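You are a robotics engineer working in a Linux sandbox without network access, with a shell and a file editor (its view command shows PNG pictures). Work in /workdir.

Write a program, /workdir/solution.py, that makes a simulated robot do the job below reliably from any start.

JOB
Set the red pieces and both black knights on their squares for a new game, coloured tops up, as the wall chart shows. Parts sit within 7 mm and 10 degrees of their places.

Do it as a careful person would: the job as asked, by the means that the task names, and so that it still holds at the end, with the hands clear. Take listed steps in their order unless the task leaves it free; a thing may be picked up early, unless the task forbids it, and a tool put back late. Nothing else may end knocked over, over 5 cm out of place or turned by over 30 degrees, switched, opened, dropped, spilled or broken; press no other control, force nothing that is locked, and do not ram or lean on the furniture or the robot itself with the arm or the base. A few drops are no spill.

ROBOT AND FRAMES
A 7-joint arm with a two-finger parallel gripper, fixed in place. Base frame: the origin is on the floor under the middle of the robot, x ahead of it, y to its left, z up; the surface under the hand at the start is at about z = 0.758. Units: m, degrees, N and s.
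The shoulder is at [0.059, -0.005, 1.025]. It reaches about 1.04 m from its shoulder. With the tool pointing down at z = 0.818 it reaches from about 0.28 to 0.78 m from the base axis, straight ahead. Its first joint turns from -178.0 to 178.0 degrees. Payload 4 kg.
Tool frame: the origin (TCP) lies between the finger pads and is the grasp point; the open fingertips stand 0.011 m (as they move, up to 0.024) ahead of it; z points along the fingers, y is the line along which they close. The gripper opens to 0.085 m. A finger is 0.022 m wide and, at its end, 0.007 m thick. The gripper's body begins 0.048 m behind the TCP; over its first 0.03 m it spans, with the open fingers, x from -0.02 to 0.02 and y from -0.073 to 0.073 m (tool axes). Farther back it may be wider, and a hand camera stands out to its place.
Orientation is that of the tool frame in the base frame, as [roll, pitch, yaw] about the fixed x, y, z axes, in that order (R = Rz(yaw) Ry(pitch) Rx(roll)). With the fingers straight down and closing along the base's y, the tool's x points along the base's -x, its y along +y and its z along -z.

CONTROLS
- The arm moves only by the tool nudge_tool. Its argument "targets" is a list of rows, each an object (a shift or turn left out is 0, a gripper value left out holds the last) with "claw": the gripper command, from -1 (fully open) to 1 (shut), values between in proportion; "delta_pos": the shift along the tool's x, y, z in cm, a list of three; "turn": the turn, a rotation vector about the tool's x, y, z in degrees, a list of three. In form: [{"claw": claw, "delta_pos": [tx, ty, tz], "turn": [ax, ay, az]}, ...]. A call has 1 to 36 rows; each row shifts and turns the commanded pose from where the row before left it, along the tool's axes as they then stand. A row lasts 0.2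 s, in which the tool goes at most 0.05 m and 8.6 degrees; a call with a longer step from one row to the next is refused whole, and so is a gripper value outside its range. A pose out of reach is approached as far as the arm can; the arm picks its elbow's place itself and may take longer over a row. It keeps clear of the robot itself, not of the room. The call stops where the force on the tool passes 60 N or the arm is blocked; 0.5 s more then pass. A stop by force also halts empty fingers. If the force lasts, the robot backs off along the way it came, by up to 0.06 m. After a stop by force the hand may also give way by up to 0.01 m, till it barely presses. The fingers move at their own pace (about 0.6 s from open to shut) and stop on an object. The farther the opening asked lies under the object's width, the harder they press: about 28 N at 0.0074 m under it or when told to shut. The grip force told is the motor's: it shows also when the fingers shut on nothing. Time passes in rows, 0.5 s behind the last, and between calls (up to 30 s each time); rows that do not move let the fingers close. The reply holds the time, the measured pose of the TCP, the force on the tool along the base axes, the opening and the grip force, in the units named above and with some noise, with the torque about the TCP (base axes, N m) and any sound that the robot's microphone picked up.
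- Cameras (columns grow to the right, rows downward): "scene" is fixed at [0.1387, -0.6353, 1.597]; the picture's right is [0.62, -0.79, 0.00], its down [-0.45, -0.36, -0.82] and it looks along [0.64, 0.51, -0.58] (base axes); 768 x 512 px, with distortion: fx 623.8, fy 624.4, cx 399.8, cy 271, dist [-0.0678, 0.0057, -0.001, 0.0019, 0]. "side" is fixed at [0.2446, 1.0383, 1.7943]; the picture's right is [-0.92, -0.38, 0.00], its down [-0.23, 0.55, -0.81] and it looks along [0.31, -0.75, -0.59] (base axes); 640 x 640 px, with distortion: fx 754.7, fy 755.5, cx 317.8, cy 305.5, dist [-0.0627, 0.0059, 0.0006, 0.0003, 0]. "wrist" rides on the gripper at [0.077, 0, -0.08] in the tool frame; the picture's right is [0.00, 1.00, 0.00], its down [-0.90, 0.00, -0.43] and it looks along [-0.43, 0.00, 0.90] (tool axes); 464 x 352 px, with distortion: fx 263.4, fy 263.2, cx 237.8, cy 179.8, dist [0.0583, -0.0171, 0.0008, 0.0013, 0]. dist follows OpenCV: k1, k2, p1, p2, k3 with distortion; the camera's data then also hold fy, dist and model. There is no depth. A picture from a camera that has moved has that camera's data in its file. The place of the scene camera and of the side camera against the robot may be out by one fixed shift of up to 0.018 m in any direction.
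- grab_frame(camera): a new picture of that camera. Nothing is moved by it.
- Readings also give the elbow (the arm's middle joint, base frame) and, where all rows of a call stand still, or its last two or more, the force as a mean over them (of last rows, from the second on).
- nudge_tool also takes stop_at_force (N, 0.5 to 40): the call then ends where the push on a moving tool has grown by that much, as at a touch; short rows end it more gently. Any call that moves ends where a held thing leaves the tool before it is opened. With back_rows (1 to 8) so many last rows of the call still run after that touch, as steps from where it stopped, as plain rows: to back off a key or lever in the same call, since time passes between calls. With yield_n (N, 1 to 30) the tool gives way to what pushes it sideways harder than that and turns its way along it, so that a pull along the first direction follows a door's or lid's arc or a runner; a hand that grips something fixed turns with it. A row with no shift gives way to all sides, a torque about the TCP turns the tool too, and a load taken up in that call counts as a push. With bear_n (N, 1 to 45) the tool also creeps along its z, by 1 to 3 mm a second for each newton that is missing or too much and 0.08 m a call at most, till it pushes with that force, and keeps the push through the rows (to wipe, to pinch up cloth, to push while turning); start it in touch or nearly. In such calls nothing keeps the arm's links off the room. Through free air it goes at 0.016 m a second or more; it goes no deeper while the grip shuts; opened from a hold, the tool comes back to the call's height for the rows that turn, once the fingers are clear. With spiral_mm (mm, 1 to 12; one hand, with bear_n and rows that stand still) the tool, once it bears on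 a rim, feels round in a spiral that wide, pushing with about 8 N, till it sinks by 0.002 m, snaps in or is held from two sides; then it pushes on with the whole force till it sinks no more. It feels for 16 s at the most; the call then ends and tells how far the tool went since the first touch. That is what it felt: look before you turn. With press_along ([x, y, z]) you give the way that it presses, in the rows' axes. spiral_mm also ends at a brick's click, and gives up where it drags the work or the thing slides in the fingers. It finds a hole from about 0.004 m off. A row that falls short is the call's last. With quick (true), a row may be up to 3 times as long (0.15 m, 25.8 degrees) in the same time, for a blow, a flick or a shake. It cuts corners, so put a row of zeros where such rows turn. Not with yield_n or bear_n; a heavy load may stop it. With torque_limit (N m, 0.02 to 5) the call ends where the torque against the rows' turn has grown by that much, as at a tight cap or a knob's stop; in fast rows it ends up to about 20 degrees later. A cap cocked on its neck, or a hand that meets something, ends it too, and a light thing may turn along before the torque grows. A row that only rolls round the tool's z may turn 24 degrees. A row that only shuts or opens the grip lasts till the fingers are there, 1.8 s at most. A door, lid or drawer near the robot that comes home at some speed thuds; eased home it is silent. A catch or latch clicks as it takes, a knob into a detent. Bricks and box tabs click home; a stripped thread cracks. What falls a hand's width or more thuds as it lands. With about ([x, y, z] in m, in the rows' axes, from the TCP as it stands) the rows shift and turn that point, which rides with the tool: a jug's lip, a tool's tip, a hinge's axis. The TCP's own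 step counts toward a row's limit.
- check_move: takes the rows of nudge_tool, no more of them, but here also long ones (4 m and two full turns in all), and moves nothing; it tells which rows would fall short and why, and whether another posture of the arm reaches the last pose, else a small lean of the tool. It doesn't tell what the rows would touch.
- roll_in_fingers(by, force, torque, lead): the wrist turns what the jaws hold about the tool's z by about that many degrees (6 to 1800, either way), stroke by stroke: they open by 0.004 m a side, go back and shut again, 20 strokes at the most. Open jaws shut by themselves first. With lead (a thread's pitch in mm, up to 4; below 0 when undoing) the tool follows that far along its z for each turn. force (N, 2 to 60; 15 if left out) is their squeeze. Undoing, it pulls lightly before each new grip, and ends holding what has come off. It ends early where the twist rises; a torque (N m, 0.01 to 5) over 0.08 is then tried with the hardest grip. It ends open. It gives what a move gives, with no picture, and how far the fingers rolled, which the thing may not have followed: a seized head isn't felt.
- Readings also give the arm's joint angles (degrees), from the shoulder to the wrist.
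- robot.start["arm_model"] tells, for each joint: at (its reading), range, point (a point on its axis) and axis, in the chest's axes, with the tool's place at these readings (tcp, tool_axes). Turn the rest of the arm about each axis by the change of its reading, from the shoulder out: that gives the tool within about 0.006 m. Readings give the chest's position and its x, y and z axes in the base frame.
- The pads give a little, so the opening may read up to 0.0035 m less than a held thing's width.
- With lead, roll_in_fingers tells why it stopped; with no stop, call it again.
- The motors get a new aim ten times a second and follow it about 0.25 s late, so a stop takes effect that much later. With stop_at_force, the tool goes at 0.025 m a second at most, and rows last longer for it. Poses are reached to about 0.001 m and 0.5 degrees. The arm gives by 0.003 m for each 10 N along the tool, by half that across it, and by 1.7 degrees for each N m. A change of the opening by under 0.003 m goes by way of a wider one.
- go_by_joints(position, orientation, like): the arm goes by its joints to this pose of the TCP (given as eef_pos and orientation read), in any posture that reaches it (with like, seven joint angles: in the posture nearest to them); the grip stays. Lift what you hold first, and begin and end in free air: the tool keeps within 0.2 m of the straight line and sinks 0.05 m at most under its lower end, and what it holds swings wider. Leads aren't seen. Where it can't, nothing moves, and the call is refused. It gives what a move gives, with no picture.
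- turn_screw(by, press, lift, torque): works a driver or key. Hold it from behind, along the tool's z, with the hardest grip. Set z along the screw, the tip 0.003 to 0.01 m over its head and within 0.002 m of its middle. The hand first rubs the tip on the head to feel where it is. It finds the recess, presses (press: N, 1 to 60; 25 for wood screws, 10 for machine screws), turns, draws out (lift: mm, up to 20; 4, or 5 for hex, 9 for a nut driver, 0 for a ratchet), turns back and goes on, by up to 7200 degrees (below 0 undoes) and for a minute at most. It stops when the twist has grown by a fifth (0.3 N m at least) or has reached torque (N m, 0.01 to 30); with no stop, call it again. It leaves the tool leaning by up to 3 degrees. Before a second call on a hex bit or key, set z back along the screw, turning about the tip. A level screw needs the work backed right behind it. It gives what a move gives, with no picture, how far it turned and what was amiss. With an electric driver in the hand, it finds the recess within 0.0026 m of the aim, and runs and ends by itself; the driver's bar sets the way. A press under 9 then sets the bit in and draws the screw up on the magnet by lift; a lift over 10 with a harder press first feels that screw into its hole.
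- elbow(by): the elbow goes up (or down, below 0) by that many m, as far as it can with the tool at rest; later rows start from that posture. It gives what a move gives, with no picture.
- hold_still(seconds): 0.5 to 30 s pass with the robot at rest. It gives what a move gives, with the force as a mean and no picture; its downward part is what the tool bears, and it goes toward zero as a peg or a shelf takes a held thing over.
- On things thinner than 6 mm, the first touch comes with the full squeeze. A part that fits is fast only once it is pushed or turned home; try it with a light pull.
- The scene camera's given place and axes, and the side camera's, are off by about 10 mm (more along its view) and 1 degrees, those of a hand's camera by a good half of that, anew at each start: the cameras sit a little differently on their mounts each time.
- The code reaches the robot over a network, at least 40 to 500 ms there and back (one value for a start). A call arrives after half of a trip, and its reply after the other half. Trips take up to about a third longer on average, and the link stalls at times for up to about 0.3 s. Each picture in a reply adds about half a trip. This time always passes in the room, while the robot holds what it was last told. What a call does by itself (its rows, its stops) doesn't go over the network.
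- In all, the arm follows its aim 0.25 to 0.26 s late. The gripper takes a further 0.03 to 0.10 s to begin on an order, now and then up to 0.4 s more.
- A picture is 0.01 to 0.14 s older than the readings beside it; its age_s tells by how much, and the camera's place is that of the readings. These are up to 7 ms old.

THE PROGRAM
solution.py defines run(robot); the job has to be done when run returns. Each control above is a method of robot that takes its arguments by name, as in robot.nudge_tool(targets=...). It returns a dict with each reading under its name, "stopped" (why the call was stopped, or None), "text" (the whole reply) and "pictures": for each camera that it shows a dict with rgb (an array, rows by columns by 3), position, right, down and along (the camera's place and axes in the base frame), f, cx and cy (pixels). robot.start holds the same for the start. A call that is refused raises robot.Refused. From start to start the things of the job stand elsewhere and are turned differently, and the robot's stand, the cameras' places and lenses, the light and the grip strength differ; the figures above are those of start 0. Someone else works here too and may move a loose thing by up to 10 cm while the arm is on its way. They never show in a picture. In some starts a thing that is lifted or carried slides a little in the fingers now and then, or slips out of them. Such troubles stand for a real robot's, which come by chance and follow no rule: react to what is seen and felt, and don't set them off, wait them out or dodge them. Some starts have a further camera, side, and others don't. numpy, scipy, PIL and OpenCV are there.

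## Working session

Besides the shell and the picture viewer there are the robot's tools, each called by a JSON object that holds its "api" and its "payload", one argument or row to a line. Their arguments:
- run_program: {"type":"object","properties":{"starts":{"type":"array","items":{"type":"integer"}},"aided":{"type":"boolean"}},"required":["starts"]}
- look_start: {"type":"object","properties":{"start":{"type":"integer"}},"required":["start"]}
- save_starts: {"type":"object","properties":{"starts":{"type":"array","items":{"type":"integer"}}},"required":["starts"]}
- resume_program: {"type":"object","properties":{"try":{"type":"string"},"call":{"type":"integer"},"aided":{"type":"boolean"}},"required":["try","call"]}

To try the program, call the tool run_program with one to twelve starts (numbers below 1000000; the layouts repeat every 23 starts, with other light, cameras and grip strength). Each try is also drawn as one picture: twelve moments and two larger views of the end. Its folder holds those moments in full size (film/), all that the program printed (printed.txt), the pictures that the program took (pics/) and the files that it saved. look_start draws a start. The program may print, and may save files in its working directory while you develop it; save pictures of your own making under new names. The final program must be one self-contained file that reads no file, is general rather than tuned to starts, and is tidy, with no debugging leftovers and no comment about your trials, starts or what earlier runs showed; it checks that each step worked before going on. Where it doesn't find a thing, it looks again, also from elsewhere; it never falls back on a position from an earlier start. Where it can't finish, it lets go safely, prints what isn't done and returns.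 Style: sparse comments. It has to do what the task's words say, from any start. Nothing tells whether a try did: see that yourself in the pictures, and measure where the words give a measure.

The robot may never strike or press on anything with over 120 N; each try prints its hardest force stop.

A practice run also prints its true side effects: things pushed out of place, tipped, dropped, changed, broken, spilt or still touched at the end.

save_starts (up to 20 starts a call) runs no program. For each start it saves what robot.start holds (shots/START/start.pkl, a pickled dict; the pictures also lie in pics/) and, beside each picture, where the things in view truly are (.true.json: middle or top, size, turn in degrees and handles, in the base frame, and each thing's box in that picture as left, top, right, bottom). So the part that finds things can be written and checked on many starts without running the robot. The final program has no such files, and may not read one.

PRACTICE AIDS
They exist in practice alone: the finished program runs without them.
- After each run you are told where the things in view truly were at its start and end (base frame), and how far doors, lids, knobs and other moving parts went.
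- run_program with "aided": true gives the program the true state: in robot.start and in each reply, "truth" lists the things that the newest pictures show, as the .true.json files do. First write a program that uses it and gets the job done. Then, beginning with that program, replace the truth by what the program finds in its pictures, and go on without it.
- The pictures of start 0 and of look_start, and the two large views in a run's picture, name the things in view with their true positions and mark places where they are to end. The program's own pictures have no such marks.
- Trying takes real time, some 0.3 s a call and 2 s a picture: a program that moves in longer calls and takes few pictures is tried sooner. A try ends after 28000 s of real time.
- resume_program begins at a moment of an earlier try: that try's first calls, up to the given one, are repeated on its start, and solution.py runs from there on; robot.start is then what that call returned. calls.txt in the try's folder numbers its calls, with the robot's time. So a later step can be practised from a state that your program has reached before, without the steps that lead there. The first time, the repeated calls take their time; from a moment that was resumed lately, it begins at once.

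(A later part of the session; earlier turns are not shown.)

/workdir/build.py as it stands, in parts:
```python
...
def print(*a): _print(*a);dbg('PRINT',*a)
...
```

```bash
cd /workdir; cat src/d_plan.py src/e_arm.py
```

```text
@dataclass(eq=False)
class Piece:
    """foot is the middle of the base. A lying piece's yaw is the way its top points. votes is above 0 for red."""

    kind: Kind
    foot: np.ndarray
    yaw: float
    lying: bool = False
    votes: float = 0.0
    seen: int = 0

    @property
    def axis(self):
        return heading(self.yaw) if self.lying else UP

    @property
    def top(self):
        return self.foot + self.axis * self.kind.height

    @property
    def middle(self):
        return (self.foot + self.top) / 2

    @property
    def ground(self):
        return self.foot[2] - self.lying * self.kind.rest

    def shadow(self):
        """The outline from above, and its height."""
        if self.lying:
            side = heading(self.yaw + 90 * DEG) * self.kind.girth / 2
            outline = np.array([self.foot - side, self.foot + side, self.top + side, self.top - side])
            return outline[:, :2], self.ground + self.kind.span(self.kind.faces[0])[0]
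        return self.foot[:2] + self.kind.corners @ turn(UP * self.yaw)[:2, :2].T, self.top[2]

    def gap_to(self, point):
        return segment_distance(point, self.foot, self.top) - self.kind.rest


class Pose(namedtuple("Pose", "position yaw lean")):
    """The fingers close level; the camera's side of the hand, which they lean towards, faces yaw."""

    @property
    def axes(self):
        cy, sy, cl, sl = np.cos(self.yaw), np.sin(self.yaw), np.cos(self.lean), np.sin(self.lean)
        return np.array([[cy * cl, sy, cy * sl], [sy * cl, -cy, sy * sl], [sl, 0, -cl]])

    def shifted(self, by):
        return Pose(self.position + by, self.yaw, self.lean)

    def strain(self):
        """Grows as the arm nears its full stretch, its wrist's limits or a straight wrist."""
        pointing = self.axes[:, 2]
        arm = self.position - HAND * pointing - SHOULDER
        length, bearing = np.linalg.norm(arm), np.arctan2(arm[1], arm[0])
        if not 0.3 < length < 0.727 or abs(self.yaw - bearing) > 125 * DEG:
            return np.inf
        dip = np.arccos((length ** 2 + FOREARM ** 2 - UPPER_ARM ** 2) / (2 * length * FOREARM))
        slope = np.arcsin(arm[2] / length) - dip
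        along, under = (heading(bearing) * np.cos(a) + UP * np.sin(a) for a in (slope, slope - 90 * DEG))
        bend = np.arcsin(under @ pointing) / DEG
        if bend < 8 or along @ pointing < np.cos(110 * DEG):
            return np.inf
        return max(length - 0.70, 0) / 0.02 + max(22 - bend, 0) / 10 + 0.3 * (self.yaw - bearing) ** 2

    def working_strain(self):
        return max(self.strain(), self.shifted(UP * 0.06).strain())


def pose_at(tips, yaw, lean):
    return Pose(tips - TIP * (heading(yaw) * np.sin(lean) - UP * np.cos(lean)), wrap(yaw), lean)


class Relief:
    """A map of heights, with every thing widened by a margin; shadows cover each other, the known floor first."""

    CELL, UNKNOWN_HEIGHT = 0.0005, 0.05

    def __init__(self, shadows, margin):
        known, floor = shadows[0]
        self.corner = known.min(0) - 0.002
        self.size = np.ceil((known.max(0) + 0.002 - self.corner) / self.CELL).astype(int)
        heights = np.full(self.size[::-1], floor + self.UNKNOWN_HEIGHT, np.float32)
        for outline, z in shadows:
            cells = np.round((outline - self.corner) / self.CELL * 16).astype(np.int32)
            cv2.fillConvexPoly(heights, cells, float(z), shift=4)
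        size = 2 * round(margin / self.CELL) + 1
        self.heights = cv2.dilate(heights, cv2.getStructuringElement(cv2.MORPH_ELLIPSE, (size, size)))

    def at(self, points):
        cells = np.clip(np.round((points[..., :2] - self.corner) / self.CELL).astype(int), 0, self.size - 1)
        return self.heights[cells[..., 1], cells[..., 0]]

    def lift(self, points):
        """How far a set of points has to rise to be clear."""
        return (self.at(points) - points[..., 2]).max(-1) + 0.0015

    def admits_hand(self, pose, opening):
        return self.lift(pose.position + hand_points(opening) @ pose.axes.T) <= 0

    def admits_piece(self, piece):
        outline = piece.shadow()[0]
        shares = np.linspace(0, 1, 4)[:, None, None]
        return self.at(outline + shares * (np.roll(outline, 1, 0) - outline)).max() < piece.ground + 0.003


def box_points(half_width, sides, ends, step):
    """Points on the front and the flanks of a box in the hand's axes; ends count back from the tips."""
    x, y, back = (np.linspace(a, b, max(round((b - a) / step), 1) + 1)
                  for a, b in ((-half_width, half_width), sides, ends))
    points = np.stack(np.meshgrid(x, y, TIP - back), -1).reshape(-1, 3)
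    return points[(abs(points[:, 0]) > half_width - 1e-6) | (points[:, 2] > TIP - ends[0] - 1e-6)]


FINGER = np.concatenate([box_points(FINGER_HALF, (0, 0.0073), (0, 0.04), 0.0037),
                         box_points(0.0075, (0.0108, 0.0145), (0.006, 0.042), 0.0037),
                         box_points(0.015, (0, 0.032), (0.04, 0.066), 0.01),
                         box_points(0.02, (0, 0.056), (0.066, 0.125), 0.014)])
BODY = np.concatenate([box_points(0.024, (-0.018, 0.018), (0.085, 0.135), 0.016) + [0.085, 0, 0],
                       box_points(0.055, (-0.045, 0.045), (0.125, 0.28), 0.018)])


def hand_points(opening):
    finger = FINGER + [0, opening / 2, 0]
    return np.concatenate([finger, finger * [1, -1, 1], BODY])


Goal = namedtuple("Goal", "piece cost")
Grip = namedtuple("Grip", "pick place goal width gap release_gap cost")

LEANS = np.arange(0, 36, 5) * DEG
SHIFTS = np.arange(-0.006, 0.0061, 0.002)
DEPTHS = np.array([0.020, 0.017, 0.014, 0.012, 0.010, 0.008, 0.0065, 0.005])
DEPTH_COSTS = np.array([0, 0.3, 0.8, 1.4, 2.2, 3.5, 5, 8])
MARGINS = np.array([0.005, 0.0035, 0.0025, 0.0015])
MARGIN_COSTS = np.array([0, 0.6, 1.8, 5])
PICK_GAPS = np.array([0.005, 0.004, 0.003, 0.002])
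RELEASE_GAPS = np.array([0.003, 0.0025, 0.002, 0.002])


def grip_pose(piece, direction, lean, shift, depth):
    """The fingers close along direction (in the piece's axes), shifted along their width."""
    yaw = piece.yaw + direction - 90 * DEG
    middle = piece.kind.span(direction)[1] * heading(yaw + 90 * DEG)
    return pose_at(piece.top + middle + shift * (heading(yaw) + UP * np.tan(lean)) - UP * depth, yaw, lean)


def rate_grips(goals, directions, reliefs, gaps, placing):
    """The cost of every grip by lean, shift and depth, and the goal, direction and margin that give it."""
    shape = (len(LEANS), len(SHIFTS), len(DEPTHS))
    best, choice = np.full(shape, np.inf), np.zeros(shape + (3,), int)
    hands = [hand_points(goals[0].piece.kind.span(directions[0])[0] + 2 * gap) for gap in gaps]
    for g, goal in enumerate(goals):
        margins = [m for m, relief in enumerate(reliefs) if not placing or relief.admits_piece(goal.piece)]
        for (d, direction), (i, lean) in product(enumerate(directions), enumerate(LEANS)):
            pose = grip_pose(goal.piece, direction, lean, 0, 0)
            strain = pose.working_strain()
            along = SHIFTS[:, None, None] * (heading(pose.yaw) + UP * np.tan(lean))
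            for m in margins:
                cost = goal.cost + strain + MARGIN_COSTS[m]
                if cost < best[i].max():
                    deepest = -reliefs[m].lift(pose.position + hands[m] @ pose.axes.T + along)
                    better = (deepest[:, None] >= DEPTHS) & (cost < best[i])
                    best[i][better], choice[i][better] = cost, (g, d, m)
    return best, choice


def plan_grip(piece, goals, shadows):
    """The best grip that both takes a standing piece and sets it on one of the goals; None if there is none."""
    kind, reliefs = piece.kind, [Relief(shadows, margin) for margin in MARGINS]
    lean, shift, depth = np.meshgrid(LEANS, SHIFTS, DEPTHS, indexing="ij")
    held = np.minimum(depth, (FINGER_HALF + shift / np.cos(lean)) / np.maximum(np.sin(lean), 1e-3))
    own = np.interp(-held, -DEPTHS, DEPTH_COSTS) + (abs(lean - 12 * DEG) / (22 * DEG)) ** 2 + (shift / 0.005) ** 2
    grips = []
    for first in np.unique(np.round(np.r_[kind.faces, kind.faces + np.pi] / DEG) % round(kind.symmetry / DEG)):
        directions = np.arange(first * DEG, 2 * np.pi - 1e-6, kind.symmetry)
        width = kind.span(directions[0])[0]
        pick, picks = rate_grips([Goal(piece, 0)], directions, reliefs, PICK_GAPS, False)
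        if pick.min() == np.inf:
            continue
        place, places = rate_grips(goals, directions, reliefs, RELEASE_GAPS, True)
        total = pick + place + own + (width - 2 * kind.rest) / 0.003
        at = np.unravel_index(total.argmin(), total.shape)
        if total[at] < np.inf:
            (_, d0, m0), (g, d1, m1), how = picks[at], places[at], (lean[at], shift[at], depth[at])
            goal = goals[g].piece
            grips.append(Grip(grip_pose(piece, directions[d0], *how), grip_pose(goal, directions[d1], *how),
                              goal, width, PICK_GAPS[m0], RELEASE_GAPS[m1], total[at]))
    return min(grips, key=lambda grip: grip.cost, default=None)


def goals_near(kind, foot, yaw):
    """The place itself, and slightly shifted or turned stand-ins for where room is short."""
    shifts = [(0, 0), (0.0015, 0), (-0.0015, 0), (0, 0.002), (0, -0.002)]
    turns = [0] if kind is PAWN else [0, 3 * DEG, -3 * DEG]
    return [Goal(Piece(kind, foot + [x, y, 0], yaw + by), 1.0 * bool(x or y) + 1.2 * bool(by))
            for (x, y), by in product(shifts, turns)]


class Raising:
    """Plans how to stand a fallen piece up on a free spot, by turning the hand a right angle about its jaws.

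    Where no such turn is in reach, the piece is first laid on a free spot from which one is.
    """

    # The hand's yaw from the way the top points, its lean, and the tips' shift along their width.
    TURNING = [(0, lean * DEG, 0) for lean in (-25, -30, -35)] + [(np.pi, lean * DEG, 0) for lean in (55, 60, 65)]
    CARRYING = list(product(np.arange(4) * 90 * DEG, np.array([0, 15, 30]) * DEG, (0, -0.006, 0.006)))
    YAWS = np.arange(-180, 180, 20) * DEG

    def __init__(self, kind, spots, shadows):
        self.kind, self.spots = kind, spots
        self.reliefs = [Relief(shadows, margin) for margin in MARGINS]
        self.landings = {hold: self.landing(hold) for hold in self.TURNING}

    def straddle(self, piece, hold):
        """The pose and the width of a hold with the tips just over the ground."""
        turned, lean, shift = hold
        tips = piece.top - 0.017 * piece.axis if hold in self.TURNING else piece.middle
        tips = np.r_[tips[:2], piece.ground + 0.0025 + FINGER_HALF * abs(np.sin(lean))]
        width = self.kind.height if abs(np.sin(turned)) > 0.5 else self.kind.girth
        return pose_at(tips + shift * heading(piece.yaw + turned), piece.yaw + turned, lean), width

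    def rate(self, pose, width):
        """A pose's cost and the gap that each finger can keep there."""
        strain = pose.working_strain()
        for relief, gap, cost in zip(self.reliefs, (0.007, 0.005, 0.004, 0.003), MARGIN_COSTS):
            if strain < np.inf and relief.admits_hand(pose, width + 2 * gap):
                return strain + cost, gap
        return np.inf, 0.0

    def landing(self, hold):
        """The cost, gap, pose and goal of the best way to set down what was taken with a turning hold."""
        lying = Piece(self.kind, np.zeros(3), 0.0, True)
        pick, width = self.straddle(lying, hold)
        foot = -pick.position @ pick.axes
        options = []
        for spot, yaw in product(self.spots, self.YAWS):
            place = Pose(spot, yaw, pick.lean + np.cos(hold[0]) * 90 * DEG)
            place = place.shifted(-place.axes @ foot)
            options.append((*self.rate(place, width), place, Piece(self.kind, spot, yaw)))
        return min(options, key=lambda option: option[0])

    def turning(self, piece):
        grips = []
        for hold, (landing_cost, release_gap, place, goal) in self.landings.items():
            pick, width = self.straddle(piece, hold)
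            cost, gap = self.rate(pick, width)
            grips.append(Grip(pick, place, goal, width, gap, release_gap, cost + landing_cost))
        return min(grips, key=lambda grip: grip.cost)

    def carrying(self, piece):
        goals = [Piece(self.kind, spot + UP * self.kind.rest - heading(yaw) * self.kind.height / 2, yaw, True)
                 for spot, yaw in product(self.spots, self.YAWS)]
        goals = [Goal(goal, self.turning(goal).cost) for goal in goals if self.reliefs[0].admits_piece(goal)]
        goals = sorted(goals, key=lambda goal: goal.cost)[:30]
        for hold in self.CARRYING:
            pick, width = self.straddle(piece, hold)
            cost, gap = self.rate(pick, width)
            cost += abs(hold[2]) / 0.003 + (width > self.kind.girth)
            for goal in goals if cost < np.inf else ():
                place = self.straddle(goal.piece, hold)[0]
                place_cost, release_gap = self.rate(place, width)
                yield Grip(pick, place, goal.piece, width, gap, release_gap, cost + place_cost + goal.cost)

    def plan(self, piece):
        grip = self.turning(piece)
        if grip.cost > 6:
            grip = min([grip._replace(cost=grip.cost - 4), *self.carrying(piece)], key=lambda grip: grip.cost)
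        return grip if grip.cost < np.inf else None


class Mishap(Exception):
    """A step didn't go as planned."""


class Arm:
    def __init__(self, robot):
        self.robot, self.opening = robot, FULL_OPENING
        self.read(robot.start)
        self.adopt_reading()

    def read(self, reply):
        self.reply, self.width = reply, reply["width"]
        self.position = np.array(reply["eef_pos"])
        self.axes = Rotation.from_euler("xyz", reply["orientation"], degrees=True).as_matrix()

    def adopt_reading(self):
        lean = np.arctan2(self.axes[2, 0], -self.axes[2, 2])
        self.pose = Pose(self.position, np.arctan2(self.axes[0, 1], -self.axes[1, 1]), lean)
        self.command = self.position, self.axes

    def is_wound(self):
        _, _, swivel, _, roll, bend, _ = self.reply["joint angles"]
        return abs(swivel) > 70 or abs(roll) > 90 or bend < 5

    def unwind(self):
        """Takes up the posture with the camera on the far side, where the wrist can turn both ways."""
        for side in (0.0, 0.15, -0.15):
            pose = Pose(np.array([0.5, side, 1.0]), 0.0, 10 * DEG)
            angles = Rotation.from_matrix(pose.axes).as_euler("xyz", degrees=True)
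            try:
                self.read(self.robot.go_by_joints(position=pose.position.tolist(), orientation=angles.tolist(),
                                                  like=[0, 15, 0, 98, 0, 57, 0]))
            except self.robot.Refused:
                continue
            self.adopt_reading()
            if np.linalg.norm(self.position - pose.position) < 0.02:
                return
        raise Mishap("the arm didn't reach its working posture")

    def line(self, start, end, step):
        count = int(max(np.linalg.norm(end.position - start.position) / step,
                        np.hypot(end.yaw - start.yaw, end.lean - start.lean) / (7 * DEG))) + 1
        return [Pose(*(a + (b - a) * k / count for a, b in zip(start, end))) for k in range(1, count + 1)]

    def follow(self, poses, **options):
        """One row for each pose; returns why the robot stopped, if it did."""
        for first in range(0, len(poses), 36):
            (position, axes), rows = self.command, []
            for pose in poses[first:first + 36]:
                rotation = Rotation.from_matrix(axes.T @ pose.axes).as_rotvec(degrees=True)
                rows.append({"claw": float(np.clip(1 - 2 * self.opening / FULL_OPENING, -1, 1)),
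                             "delta_pos": (100 * (pose.position - position) @ axes).round(4).tolist(),
                             "turn": rotation.round(4).tolist()})
                position, axes = pose.position, pose.axes
            try:
                self.read(self.robot.nudge_tool(targets=rows, **options))
            except self.robot.Refused as refusal:
                self.adopt_reading()
                raise Mishap(f"a move was refused: {refusal}")
            miss, twist = self.position - position, Rotation.from_matrix(axes.T @ self.axes).as_rotvec()
            dbg("   rows", len(rows), "miss", miss * 1000, twist / DEG, "w", self.width, "j", self.reply["joint angles"], self.reply["stopped"] or "", [self.reply[k] for k in self.reply if "reach" in k or "sound" in k or "hear" in k] or "")  #DBG
            if self.reply["stopped"] or np.linalg.norm(miss) > 0.008 or np.linalg.norm(twist) > 3 * DEG:
                self.adopt_reading()
                return self.reply["stopped"] or "the arm fell short"
            # The hand ends a little off the commanded pose, so a reading corrects that only in part.
            trust = 0.3 if np.linalg.norm(miss) < 0.0025 else 0.8
            self.pose, self.command = pose, (position + trust * miss, axes @ turn(0.3 * twist))
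        return None

    def move(self, *legs):
        """Goes through (pose, step per row) legs, resting at each corner and at the end."""
        poses = [self.pose]
        for pose, step in legs:
            poses += self.line(poses[-1], pose, step) + [pose]
        stop = self.follow(poses[1:] + poses[-1:])
        if stop:
            raise Mishap(stop)

    def settle(self, within):
        """Corrects the pose just reached until it is that near to the one asked for."""
        for _ in range(3):
            if np.linalg.norm(self.position - self.pose.position) < within:
                return
            self.command = (self.command[0] + self.position) / 2, self.command[1]
            self.move((self.pose, 0.005))

    def rest(self, rows=2):
        self.follow([self.pose] * rows)

    def set_opening(self, opening):
        self.opening = opening
        self.rest(4)

    def descend(self, pose, feel=0.0):
        """Goes down to a pose, and by feel beyond it, until it meets something; tells whether it did."""
        near = pose.shifted(UP * (0.007 if feel else 0.004))
        poses = self.line(self.pose, near, 0.005) if self.pose.position[2] > near.position[2] else [self.pose]
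        poses += self.line(poses[-1], pose.shifted(-UP * feel), 0.0011 if feel else 0.0021)
        stop = self.follow(poses + poses[-1:], stop_at_force=3.5)
        if stop and "force" not in stop:
            raise Mishap(stop)
        return bool(stop)
```

```bash
cd /workdir; cat src/f_table.py src/g_job.py; cat dev_drop.py
```

```text
@dataclass(eq=False)
class Slot:
    """Where a piece belongs. A preset's piece stood there from the start and is only put back if upset."""

    name: str
    kind: Kind
    red: bool
    foot: np.ndarray
    yaw: float
    preset: bool = False
    tries: int = 0


class Table:
    """What is known of the pieces and their places."""

    def __init__(self, board):
        self.board, self.floor = board, board.origin[2] - BOARD_THICKNESS
        self.pieces, self.slots, self.places, self.looks = [], [], [], 0

    def on_board(self, point):
        return self.board.outside(point) < 0

    def on_red_side(self, point):
        return (point - self.board.origin) @ self.board.axes[:, 1] < 0

    def nearest(self, point, within):
        near = [p for p in self.pieces if not p.lying and np.linalg.norm((p.foot - point)[:2]) < within]
        return min(near, key=lambda p: np.linalg.norm((p.foot - point)[:2]), default=None)

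    def make_slots(self):
        """From the far file to the near one, so that each piece finds room for the fingers beside it."""
        order = [(1, 1), (6, 1)]
        order += [(file, rank) for file in range(8) for rank in ((7, 8) if file in (3, 4) else (8, 7))]
        presets = [square for square in product(range(8), (1, 2)) if square not in order]
        for file, rank in order + presets:
            kind, foot = PAWN if rank in (2, 7) else BACK_RANK[file], self.board.square(file, rank)
            slot = Slot("ABCDEFGH"[file] + str(rank), kind, rank > 4, foot, self.board.yaw, (file, rank) in presets)
            piece = self.occupant(slot)
            if slot.preset and piece:
                slot.foot, slot.yaw = piece.foot, piece.yaw
            if piece or not slot.preset:
                self.slots.append(slot)
        self.places = [p.foot for p in self.pieces if not self.on_board(p.foot)]

    def occupant(self, slot):
        piece = self.nearest(slot.foot, SQUARE / 2)
        return piece if piece and piece.kind is slot.kind and (piece.votes > 0) == slot.red else None

    def is_done(self, slot, shift=0.0045, twist=7 * DEG):
        piece = self.occupant(slot)
        if slot.preset:
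            shift, twist = 0.007, 20 * DEG
        return bool(piece and np.linalg.norm(piece.foot - slot.foot) < shift
                    and (slot.kind is PAWN or abs(wrap(piece.yaw - slot.yaw, slot.kind.symmetry)) < twist))

    def spares(self, slot):
        """The standing pieces that could fill a slot, the farthest from the robot first."""
        if self.occupant(slot):
            return [self.occupant(slot)]
        taken = [self.occupant(other) for other in self.slots]
        return sorted((p for p in self.pieces if p.kind is slot.kind and (p.votes > 0) == slot.red
                       and not p.lying and p not in taken), key=lambda p: -np.hypot(*p.foot[:2]))

    def missing(self):
        """The kinds and colours of the pieces whose whereabouts aren't known, with their counts."""
        return Counter((s.kind, s.red) for s in self.slots) - Counter((p.kind, p.votes > 0) for p in self.pieces)

    def free_spots(self, near, without=None):
        spots = self.places + [self.board.square(file, rank) for file in range(1, 8, 2) for rank in (4, 5)]
        spots = [spot for spot in spots if all(p.gap_to(spot) > 0.03 for p in self.pieces if p is not without)]
        return sorted(spots, key=lambda spot: np.linalg.norm(spot - near))

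    def shadows(self, without=None):
        def box(points, border):
            (x0, y0), (x1, y1) = np.min(points, 0)[:2] - border, np.max(points, 0)[:2] + border
            return np.array([[x0, y0], [x1, y0], [x1, y1], [x0, y1]])

        shadows = [(box([*self.board.corners(), *self.places, *(p.foot for p in self.pieces)], 0.09), self.floor)]
        if without and without.ground < self.floor:
            shadows.append((box([without.middle], 0.05), without.ground))
        things = [p.shadow() for p in self.pieces if p is not without]
        return shadows + sorted(things + [(self.board.corners()[:, :2], self.board.origin[2])], key=lambda s: s[1])

    def add(self, piece):
        """Notes a piece; until its wall is seen, its colour is that of the one missing, or else of its side."""
        colours = [red for kind, red in self.missing() if kind is piece.kind]
        red = colours[0] if len(colours) == 1 else self.on_red_side(piece.foot)
        piece.votes = 0.25 if red else -0.25
        self.pieces.append(piece)

    def standing(self, view, blob):
        """The upright piece whose top a blob is, with the fit; None if it is no such top."""
        for ground in (self.board.origin[2], self.floor):
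            points = view.meet(blob.rays, UP * (ground + blob.kind.height))
            if self.on_board(points.mean(0)) == (ground > self.floor):
                cap = fit_outline(blob.kind, points[:, :2])
                if 0.96 < cap.scale < 1.08 and cap.cover >= 0.5:
                    return Piece(blob.kind, np.r_[cap.centre, ground], cap.yaw), cap
        return None

    def update(self, view, blobs, clear_rows):
        """Takes in a picture in which nothing hides the upper clear_rows; returns the blobs it can't explain."""
        self.looks += 1
        unexplained = []
        for blob in blobs:
            found, cap = self.standing(view, blob) or (None, None)
            whole = found and cap.cover >= 0.85 and cap.purity >= 0.5
            piece = found and self.nearest(found.foot, 0.012 if whole else 0.004)
            if piece is None or piece.kind is not found.kind:
                if not whole or cap.purity < 0.8:
                    unexplained.append(blob)
                    continue
                self.pieces = [p for p in self.pieces if p.gap_to(found.foot) > 0.003]
                piece = found
                self.add(piece)
            if whole:
                piece.foot, piece.yaw = found.foot, found.yaw
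            if not self.on_board(piece.foot):
                piece.votes += redness(view, piece)
            piece.seen = self.looks
        gone = [p for p in self.pieces if p.seen < self.looks and self.must_show(view, p, clear_rows)]
        if gone: dbg("gone", [(p.kind.name, p.foot * 1000) for p in gone])  #DBG
        self.pieces = [p for p in self.pieces if p not in gone]
        return unexplained

    def must_show(self, view, piece, clear_rows):
        """Whether the picture would have to show a standing piece's whole top."""
        outline, z = piece.shadow()
        pixels = view.project(np.c_[outline, np.full(len(outline), z)])
        if piece.lying or not view.contains(pixels, 5).all() or pixels[:, 1].max() > clear_rows:
            return False
        for other in self.pieces:
            if other.top[2] > z + 0.002:
                passing = view.meet(piece.top - view.origin, other.top)
                if segment_distance(other.top, piece.top, passing) < 0.002 + other.kind.radius + piece.kind.radius:
                    return False
        return True


def viewpoint(point, distance, yaw=None, lean=20 * DEG):
    """A pose that shows the point just ahead of the fingers, with their tips well above it."""
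    if yaw is None:
        yaw = np.arctan2(*(point - SHOULDER)[1::-1])
    poses = []
    for tried in np.arange(-15, 41, 5) * DEG:
        axes = Pose(point, yaw, tried).axes
        sight, tips = axes @ CLEAR_SIGHT, axes @ ([0, 0, TIP] - CAMERA)
        away = max(distance, (tips[2] - 0.075) / sight[2])
        poses.append(Pose(point - axes @ CAMERA - away * sight, yaw, tried))
    return min(poses, key=lambda pose: min(pose.strain(), 99) + 3 * abs(pose.lean - lean))


class Job:
    def __init__(self, robot):
        self.robot, self.arm = robot, Arm(robot)
        self.mount, self.table = np.zeros(6), None
        self.held = self.grip = self.spot = None
        self.raisings, self.given_up = Counter(), Counter()

    # Seeing

    def picture(self):
        return self.robot.grab_frame(camera="wrist")["pictures"]["wrist"]

    def locate_board(self):
        pictures = self.robot.start["pictures"]
        guesses = (find_board(View(pictures[name])) for name in ("scene", "side") if name in pictures)
        guess = next((board.origin for board in guesses if board), None)
        sweep = [np.array([x, y, DESK_Z]) for x in (0.68, 0.5) for y in (0.0, 0.25, -0.25, 0.45, -0.45)]
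        for point in sweep if guess is None else [guess] + sweep:
            self.arm.move((viewpoint(point, 0.3), 0.04))
            board = find_board(View(self.picture()))
            if board and self.calibrate(board):
                return
        raise Mishap("the board wasn't found")

    def calibrate(self, board):
        """Views the board from several sides, which gives both its place and the camera's true mount."""
        pictures = []
        for u, v, yaw, lean in CALIBRATION_VIEWS:
            self.arm.move((viewpoint(board.point(u, v), 0.2, board.yaw + yaw * DEG, lean * DEG), 0.04))
            pictures.append(self.picture())
        mount, board, counts = calibrate(pictures, board)
        dbg("calibration", mount[:3] * 1000, mount[3:] / DEG, board.origin * 1000, round(board.yaw / DEG, 2), counts)  #DBG
        if sum(count >= 10 for count in counts) < len(counts) - 1:
            return False
        self.mount, self.table = mount, Table(board)
        return True

    def look(self):
        """Takes a picture into the table; returns the view and the blobs that are no standing piece's top."""
        view, arm = View(self.picture(), self.mount), self.arm
        blobs = find_blobs(view)
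        in_hand = [blob for blob in blobs if self.held and self.is_in_hand(view, blob)]
        clear_rows = 0 if self.held else view.project(arm.position + arm.axes @ [FINGER_HALF, 0, TIP])[1] - 8
        others = self.table.update(view, [b for b in blobs if all(b is not own for own in in_hand)], clear_rows)
        return view, in_hand if self.held else others

    def is_in_hand(self, view, blob):
        centre = view.meet(blob.middle, self.arm.position, self.arm.axes[:, 0])
        _, across, ahead = (centre - self.arm.position) @ self.arm.axes
        return blob.kind is self.held.kind and abs(across) < 0.006 and -0.025 < ahead < 0.06

    def look_at(self, point, distance=0.19):
        self.arm.opening = FULL_OPENING
        self.travel(viewpoint(point, distance))
        return self.look()

    def survey(self, spots):
        for u, v in spots:
            self.look_at(self.table.board.point(u, v), 0.26)
        dbg("survey", len(self.table.pieces), [(k.name, r, n) for (k, r), n in self.table.missing().items()])  #DBG

    def search(self):
        """Looks for the missing pieces, standing or fallen, first around the last place of work."""
        pass

    # Moving

    def safe_level(self, start, end):
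        """The height at which the hand and its load pass over what stands between two poses."""
        table, upright = self.table, self.held and not self.held.lying
        tops = [p.top[2] for p in table.pieces if segment_distance(p.foot, start.position, end.position) < 0.075]
        top = max(tops + [table.board.origin[2]]) if upright else table.board.origin[2] + KING.height
        load = self.grip.place.position[2] - self.grip.goal.ground if self.held else 0
        return top + 0.012 + max(load, TIP + 0.003)

    def hover(self, pose):
        return pose.shifted(UP * max(self.safe_level(pose, pose) - pose.position[2], 0))

    def travel(self, pose):
        """Up, across and down; a steep lean is only taken up or left above its own end."""
        start = self.arm.pose
        level = self.safe_level(start, pose)
        above = [end.shifted(UP * max(level - end.position[2], 0)) for end in (start, pose)]
        eased = [end._replace(lean=20 * DEG) if end.lean > 45 * DEG else end for end in above]
        across = 0.024 if self.held else 0.04
        legs, last = [], start
        for end, step in zip([above[0], *eased, above[1], pose], (0.012, across, across, across, 0.015)):
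            if np.linalg.norm(end.position - last.position) > 0.0005 or end[1:] != last[1:] or not legs:
                legs.append((end, step))
                last = end
        self.arm.move(*legs)

    def rise(self):
        self.arm.move((self.arm.pose.shifted(UP * 0.022), 0.006))
        self.arm.move((self.hover(self.arm.pose), 0.012))

    def pick(self, piece, grip):
        arm, table, planned = self.arm, self.table, replace(piece)
        name, self.spot = piece.kind.name, piece.foot
        arm.opening = grip.width + 2 * grip.gap
        self.travel(self.hover(grip.pick))
        near = grip.pick.shifted(UP * (piece.top[2] + 0.02 + TIP - grip.pick.position[2]))
        pose = grip.pick
        if not piece.lying:
            if arm.descend(near):
                raise Mishap("the fingers met something on their way down")
            arm.settle(0.002)
            self.look()
            shift, twist = piece.foot - planned.foot, wrap(piece.yaw - planned.yaw, piece.kind.symmetry)
            dbg("  hover shift", shift * 1000, round(twist / DEG, 1), piece.seen == table.looks)  #DBG
            if piece.seen < table.looks:
                table.pieces = [p for p in table.pieces if p is not piece]
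            if piece not in table.pieces or np.linalg.norm(shift) > 0.003 or (
                    abs(twist) > 7 * DEG and piece.kind is not PAWN):
                raise Mishap(f"the {name} is no longer where it was")
            pose = pose.shifted(shift)
            if not Relief(table.shadows(piece), 0).admits_hand(pose, arm.opening):
                raise Mishap(f"something now stands too close to the {name}")
        if arm.descend(pose):
            raise Mishap("the fingers met something on their way down")
        arm.settle(0.0017)
        arm.set_opening(grip.width - 0.009)
        dbg("  gripped", arm.width, "of", round(grip.width, 4), arm.reply["finger_force"])  #DBG
        table.pieces.remove(piece)
        if not -0.0045 < arm.width - grip.width < 0.003:
            arm.set_opening(grip.width + 2 * grip.gap)
            raise Mishap(f"the fingers didn't close on the {name}")
        self.held, self.grip = piece, grip

    def held_miss(self, goal):
        """How far the held piece's top is beside the goal's, once it stands; None if it isn't down."""
        view, blobs = self.look()
        caps = [fit_outline(goal.kind, view.meet(blob.rays, goal.top)[:, :2]) for blob in blobs]
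        cap = max(caps, key=lambda cap: cap.cover, default=None)
        if cap: dbg("  down", (cap.centre - goal.foot[:2]) * 1000, round(cap.scale, 3), round(cap.cover, 2))  #DBG
        if cap is None or cap.cover < 0.55:
            return np.zeros(3)
        return np.r_[cap.centre - goal.foot[:2], 0] if cap.scale < 1.09 else None

    def place(self):
        arm, table, grip = self.arm, self.table, self.grip
        goal, pose, name = grip.goal, grip.place, grip.goal.kind.name
        release = grip.width + 2 * grip.release_gap
        self.travel(self.hover(pose))
        self.look()
        self.spot = goal.foot
        relief = Relief(table.shadows(), 0)
        if not (relief.admits_piece(goal) and relief.admits_hand(pose, release)):
            raise Mishap(f"something is in the way of the {name}")
        arm.settle(0.0015)
        miss = np.zeros(3)
        for attempt in range(3):
            if not arm.descend(pose, feel=0.008):
                raise Mishap(f"the {name} didn't touch down")
            dbg("  touch dz", round((arm.position[2] - pose.position[2]) * 1000, 1))  #DBG
            arm.rest()
            if not self.still_holds():
                raise Mishap(f"the {name} slipped out")
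            if self.held.lying:
                break
            miss = self.held_miss(goal)
            if miss is None:
                raise Mishap(f"the {name} came down on something")
            pose = Pose(np.r_[(arm.pose.position - miss)[:2], pose.position[2]], pose.yaw, pose.lean)
            if np.linalg.norm(miss) < 0.0016 or attempt == 2 or not relief.admits_hand(pose, release):
                break
            raised = arm.pose.shifted(UP * 0.004)
            arm.move((raised, 0.003), (raised.shifted(-miss), 0.002))
        piece = self.let_go(release, replace(goal, foot=goal.foot + miss))
        if grip.pick.lean == grip.place.lean and not goal.lying:
            self.look()
        dbg("  after", (piece.foot - goal.foot) * 1000, round(wrap(piece.yaw - goal.yaw, goal.kind.symmetry) / DEG, 1), piece.seen == table.looks)  #DBG

    def let_go(self, opening, piece):
        self.arm.set_opening(opening)
        piece.votes, self.held = self.held.votes, None
        self.table.pieces.append(piece)
        self.rise()
        return piece

    def still_holds(self):
        if self.held and self.arm.width < self.grip.width - 0.005:
            self.held, self.spot = None, np.r_[self.arm.position[:2], self.table.floor]
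        return self.held is not None

    def put_down(self):
        """Sets what is held on a free spot or, failing that, on what lies straight below."""
        table, grip = self.table, self.grip
        for spot in table.free_spots(self.arm.position)[:3]:
            shift = spot - np.r_[grip.goal.middle[:2], grip.goal.ground]
            self.grip = grip._replace(place=grip.place.shifted(shift), goal=replace(grip.goal, foot=grip.goal.foot + shift))
            if self.grip.place.working_strain() < np.inf and self.still_holds():
                try:
                    return self.place()
                except Mishap as mishap:
                    print(mishap)
        if self.still_holds():
            self.arm.descend(self.arm.pose.shifted(UP * (table.floor - self.arm.position[2])))
            self.arm.set_opening(grip.width + 0.006)
            self.held = None

    def recover(self):
        self.arm.rest()
        if self.still_holds():
            self.put_down()
        self.rise()
        if self.arm.is_wound():
            self.arm.move((self.arm.pose.shifted(UP * 0.08), 0.02))
            self.arm.unwind()

    # Deciding

    def transfer(self, piece, grip):
        if grip:
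            dbg(f"  plan {piece.foot * 1000} score {grip.cost:.1f} depth {piece.top[2] - (grip.pick.position + TIP * grip.pick.axes[:, 2])[2]:.3f} lean {grip.pick.lean / DEG:.0f} yaw {grip.pick.yaw / DEG:.0f}>{grip.place.yaw / DEG:.0f} gaps {grip.gap} {grip.release_gap} goal {grip.goal.foot * 1000} {grip.goal.yaw / DEG:.0f} {grip.goal.lying} {grip.place.lean / DEG:.0f}")  #DBG
            self.pick(piece, grip)
            self.place()
        return grip is not None

    def confirm(self, piece):
        self.spot = piece.foot
        self.look_at(piece.top)
        if piece.seen < self.table.looks:
            self.table.pieces = [p for p in self.table.pieces if p is not piece]
            raise Mishap(f"the {piece.kind.name} is no longer where it was")

    def set_aside(self, piece):
        self.confirm(piece)
        goals = [Goal(Piece(piece.kind, spot, yaw), 0) for spot in self.table.free_spots(piece.foot)[:4]
                 for yaw in np.arange(0, piece.kind.symmetry, 30 * DEG)]
        return bool(goals) and self.transfer(piece, plan_grip(piece, goals, self.table.shadows(piece)))

    def fill(self, slot):
        """One step towards a filled slot: the piece itself is set there, or room is made for that."""
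        table = self.table
        dbg("==", slot.name, self.arm.reply["time_s"])  #DBG
        spares = table.spares(slot)
        if not spares:
            raise Mishap(f"no {slot.kind.name} is at hand")
        for other in table.pieces:
            if other is not spares[0] and other.gap_to(slot.foot) < 0.009 and not other.lying:
                return self.set_aside(other)
        for piece in spares:
            self.confirm(piece)
            if (piece.votes > 0) != slot.red:
                return
            if self.transfer(piece, plan_grip(piece, goals_near(slot.kind, slot.foot, slot.yaw), table.shadows(piece))):
                return
        piece = spares[0]
        crowded = any(p.gap_to(piece.foot) < 0.028 for p in table.pieces if p is not piece)
        if crowded and self.set_aside(piece):
            return
        centre, presets = piece.foot if crowded else slot.foot, [table.occupant(s) for s in table.slots if s.preset]
        neighbours = [p for p in table.pieces if p is not piece and p not in presets and not p.lying]
        for other in sorted(neighbours, key=lambda p: p.gap_to(centre))[:8]:
            if other.gap_to(centre) < 0.1 and self.set_aside(other):
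                return
        raise Mishap("the fingers find no room")

    def attempt(self, name, step, *arguments):
        try:
            step(*arguments)
        except Mishap as mishap:
            print(f"{name}: {mishap}")
            self.recover()
            self.look_at(self.spot, 0.26)
        if self.table.missing() - self.given_up:
            self.search()

    def work(self):
        self.arm.unwind()
        self.locate_board()
        table = self.table
        self.survey(SURVEY)
        table.make_slots()
        self.spot = table.board.origin
        for _ in range(4):
            for slot in table.slots:
                while not table.is_done(slot) and slot.tries < 8:
                    slot.tries += 1
                    self.attempt(slot.name, self.fill, slot)
            self.survey(BOARD_SURVEY)
            if all(table.is_done(slot) for slot in table.slots):
                break
        print("open:", [s.name for s in table.slots if not table.is_done(s)])


def run(robot):
    Job(robot).work()

def topple(job,kind,red,spot,yaw,lean=45):
    t=job.table;arm=job.arm
    piece=[p for p in t.pieces if p.kind is kind and (p.votes>0)==red and not t.on_board(p.foot)][0]
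    job.confirm(piece)
    g=plan_grip(piece,[Goal(Piece(kind,t.board.square(4,5),0.0),0)],t.shadows(piece))
    job.pick(piece,g)
    foot=(piece.foot-g.pick.position)@g.pick.axes
    ps=[]
    for y in range(-120,121,10):
        for sg in (-1,1):
            p=Pose(spot,y*DEG,g.pick.lean+sg*lean*DEG);p=p.shifted(UP*0.014-p.axes@foot)
            ps.append((p.working_strain()+abs(wrap((y-yaw+90*(1+sg))*DEG))*2,p))
    p=min(ps,key=lambda a:a[0])[1];dbg('topple',p)
    job.travel(p.shifted(UP*0.07));arm.move((p,0.01))
    arm.set_opening(0.04);job.held=None;arm.rest(8);job.rise()
def _resume(self):
    self.mount=np.array([-0.0014324496547267233, -0.0032568740761293393, 0.0010766784561318454, 0.005946896096911207, -0.0031458484458218527, -0.0044105927547315425]);self.table=Table(Board(*[0.7000607757172579, 0.14940283350431027, 0.777224789708515, -0.0041093081935942456]))
    self.rise();self.survey(SURVEY);self.table.make_slots();self.spot=self.table.board.origin
def _work(self):
    _resume(self);t=self.table;b=t.board
    P=lambda u,v,z=0: b.point(u,v)+UP*z
    for a in [(PAWN,True,P(0.03,-0.05),70,40),(QUEEN,True,P(-0.06,0.19,-.019),-100,30),(BISHOP,True,P(0.06,0.02),160,33),(KNIGHT,True,P(0.05,-0.33,-.019),120,35)]:
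        try: topple(self,*a)
        except Mishap as m: print(m);self.recover()
    dbg('search pics')
    for c in (P(-0.01,-0.02),P(-0.07,0.22,-.019),P(0.05,-0.33,-.019)):
        for r,a in [(0,0)]+[(0.11,a) for a in range(0,360,60)]:
            self.look_at(c+r*heading(a*DEG))
Job.work=_work
```

```bash
cd /workdir; python3 build.py dev_drop.py; tail -3 runs/011_start3/calls.txt; sed -n 70,78p runs/011_start3/calls.txt; cat show.py summ.py
```

```text
72 140.2 s nudge_tool
73 142.9 s nudge_tool
74 142.9 s grab_frame
70 137.4 s nudge_tool
71 137.5 s grab_frame
72 140.2 s nudge_tool
73 142.9 s nudge_tool
74 142.9 s grab_frame
import pickle,sys,cv2,numpy as np
L=pickle.load(open(sys.argv[1]+'/log.pkl','rb'))
crop='crop' in sys.argv
ks=[int(a) for a in sys.argv[2:] if a!='crop']
ims=[]
for k in ks:
    im=L['pics'][k][0]['rgb'][:,:,::-1].copy()
    if crop: im=cv2.resize(im[150:350,140:340],None,fx=2,fy=2,interpolation=cv2.INTER_CUBIC)
    cv2.putText(im,str(k),(5,18),0,0.6,(255,255,255),2);ims.append(im)
n=4 if crop else 3
while len(ims)%n and len(ims)>n: ims.append(ims[0]*0)
cv2.imwrite('v/a.png',np.vstack([np.hstack(ims[i:i+n]) for i in range(0,len(ims),n)]))
import sys,re,numpy as np
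for d in sys.argv[1:]:
    print('#####',d);out=''
    L=open(d+'/dbg.txt').read().split('\n');pic=0
    for l in L:
        l=re.sub(r'\s+',' ',l).strip().replace('[ ','[').replace(' ]',']').replace(' 0.]',']')
        if l.startswith('pic'): pic=l.split()[1]
        elif l.startswith('=='): out+='\n'+l.split()[1]+f'@{int(pic)+1}'
        elif l.startswith('plan'): m=re.search(r'score (\S+) depth (\S+) lean (\S+) yaw (\S+)',l);out+=f' s{m[1]} d{float(m[2])*1000:.0f} l{m[3]} {m[4]}'
        elif l.startswith('held top'): out+=' t'+re.search(r'tilt (\S+)',l)[1]
        elif l.startswith('slide'): out+=' sl'+l[6:]
        elif l.startswith('touch'): out+=' dz'+l[9:]
        elif l.startswith('after'): out+=' A'+l[6:].replace(' True','')
        elif l.startswith(('PRINT','gone','calib','!')): out+=' <'+l[:170]+'>'
    print(out)
    J=np.array([eval(re.search(r' j (\[.*?\])',l).group(1)) for l in L if ' j [' in l]);print(J.min(0),J.max(0))
```

{"api": "resume_program", "payload": {
  "try": "runs/011_start3",
  "call": 74
}}

```text
start 3: the program ran to its end; ended at 330 s after 110 calls; force stops 0; side effects: none; picture: runs/013_start3/film.png
truly, at the start (base frame, m): chess pawn middle [0.522, -0.026, 0.773], turned -101.0 degrees; chess pawn middle [0.674, -0.07, 0.773], turned 47.0 degrees; chess pawn middle [0.631, -0.111, 0.773], turned 106.0 degrees; chess pawn middle [0.74, -0.215, 0.773], turned -50.0 degrees; chess pawn middle [0.583, -0.052, 0.773], turned 49.0 degrees; chess pawn middle [0.795, -0.127, 0.773], turned -79.0 degrees; chess pawn middle [0.622, -0.029, 0.773], turned 160.0 degrees; chess pawn middle [0.716, -0.03, 0.773], turned -138.0 degrees; chess rook middle [0.832, -0.071, 0.775], turned 42.0 degrees; chess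 knight middle [0.573, -0.184, 0.778], turned 139.0 degrees; chess bishop middle [0.624, -0.194, 0.778], turned -93.0 degrees; chess queen middle [0.67, -0.144, 0.781], turned -76.0 degrees; chess king middle [0.54, -0.078, 0.783], turned -43.0 degrees; chess bishop middle [0.737, -0.086, 0.778], turned 80.0 degrees; chess knight middle [0.522, -0.19, 0.778], turned -73.0 degrees; chess rook middle [0.804, -0.206, 0.775], turned 34.0 degrees
truly, at the end (base frame, m): chess pawn middle [0.522, -0.026, 0.773], turned -101.0 degrees; chess pawn middle [0.674, -0.07, 0.773], turned 47.0 degrees; chess pawn middle [0.631, -0.111, 0.773], turned 106.0 degrees; chess pawn middle [0.74, -0.215, 0.773], turned -50.0 degrees; chess pawn middle [0.725, 0.117, 0.787], turned -169.0 degrees; chess pawn middle [0.795, -0.127, 0.773], turned -79.0 degrees; chess pawn middle [0.676, -0.02, 0.773], turned 160.0 degrees; chess pawn middle [0.716, -0.03, 0.773], turned -138.0 degrees; chess rook middle [0.666, 0.16, 0.787], turned 58.0 degrees; chess knight middle [0.573, -0.184, 0.778], turned 139.0 degrees; chess bishop middle [0.624, -0.194, 0.778], turned -93.0 degrees; chess queen middle [0.618, 0.318, 0.767], turned 163.0 degrees; chess king middle [0.644, 0.059, 0.787], turned -91.0 degrees; chess bishop middle [0.739, 0.188, 0.787], turned 53.0 degrees; chess knight middle [0.749, -0.167, 0.767], turned -173.0 degrees; chess rook middle [0.804, -0.206, 0.775], turned 34.0 degrees
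```

```bash
cd /workdir; grep -v rows runs/013_start3/dbg.txt | cut -c1-200 | tr '\n' '|' | cut -c1-3500; python3 - <<'E'
import pickle
L=pickle.load(open('runs/013_start3/log.pkl','rb'));print(len(L['pics']))
for p in L['pieces']: print(p[0],(p[1]*1000).round(),round(p[4],2))
E
```

```text
   pic 0|   pic 1|   pic 2|   pic 3|   pic 4|   pic 5|survey 29 []|   pic 6|   pic 7|  hover shift [0.5 0.2 0. ] 2.6 True|  gripped 0.0183 of 0.0184 30.5|topple Pose(position=([0.7, 0.1, 0.8]), yaw=1.7453292519943295, lean=(-0.5235987755982988))|   pic 8|   pic 9|  hover shift [ 0.3 -0.   0. ] 0.7 True|  gripped 0.0183 of 0.0184 34.2|topple Pose(position=([0.6, 0.3, 0.8]), yaw=1.3962634015954636, lean=(0.6981317007977318))|   pic 10|   pic 11|  hover shift [0.1 0.1 0. ] -0.2 True|  gripped 0.0184 of 0.0184 35.0|topple Pose(position=([0.7, 0.2, 0.8]), yaw=-0.5235987755982988, lean=(0.7504915783575618))|   pic 12|   pic 13|  hover shift [0.3 0.2 0. ] 0.6 True|  gripped 0.0196 of 0.0197 33.0|topple Pose(position=([ 0.7, -0.2,  0.8]), yaw=-1.2217304763960306, lean=(0.7853981633974483))|search pics|   pic 14|   pic 15|   pic 16|   pic 17|   pic 18|   pic 19|   pic 20|   pic 21|   pic 22|   pic 23|   pic 24|   pic 25|   pic 26|   pic 27|   pic 28|   pic 29|   pic 30|   pic 31|   pic 32|   pic 33|   pic 34|
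35
pawn [654. 221. 777.] -0.25
pawn [772. 219. 777.] -0.25
pawn [797. 223. 777.] -0.25
rook [795. 255. 777.] -0.25
bishop [659. 247. 777.] -0.25
bishop [735. 250. 777.] -0.25
queen [712. 255. 777.] -0.25
king [686. 254. 777.] -0.25
pawn [600. 220. 777.] -0.25
pawn [627. 220. 777.] -0.25
pawn [681. 220. 777.] -0.25
rook [595. 248. 777.] -0.25
knight [528. 383. 758.] -3.25
pawn [676. -21. 758.] 13.55
pawn [708. 219. 777.] -0.25
pawn [674. -71. 758.] 11.7
pawn [716. -31. 758.] 12.4
pawn [739. 221. 777.] -0.25
pawn [ 631. -111.  758.] 10.6
pawn [ 741. -215.  758.] 9.05
pawn [ 796. -129.  758.] 4.95
rook [ 804. -207.  758.] 4.15
pawn [521. -25. 758.] 5.5
knight [ 573. -183.  758.] 4.8
bishop [ 624. -195.  758.] 8.65
```

```bash
cd /workdir; python3 show.py runs/013_start3 14 15 16 17 18 19 20 21 22 23 24 25; cp v/a.png v/b.png;  python3 show.py runs/013_start3 26 27 28 29 30 31 32 33 34
```

```text
(no output)
```

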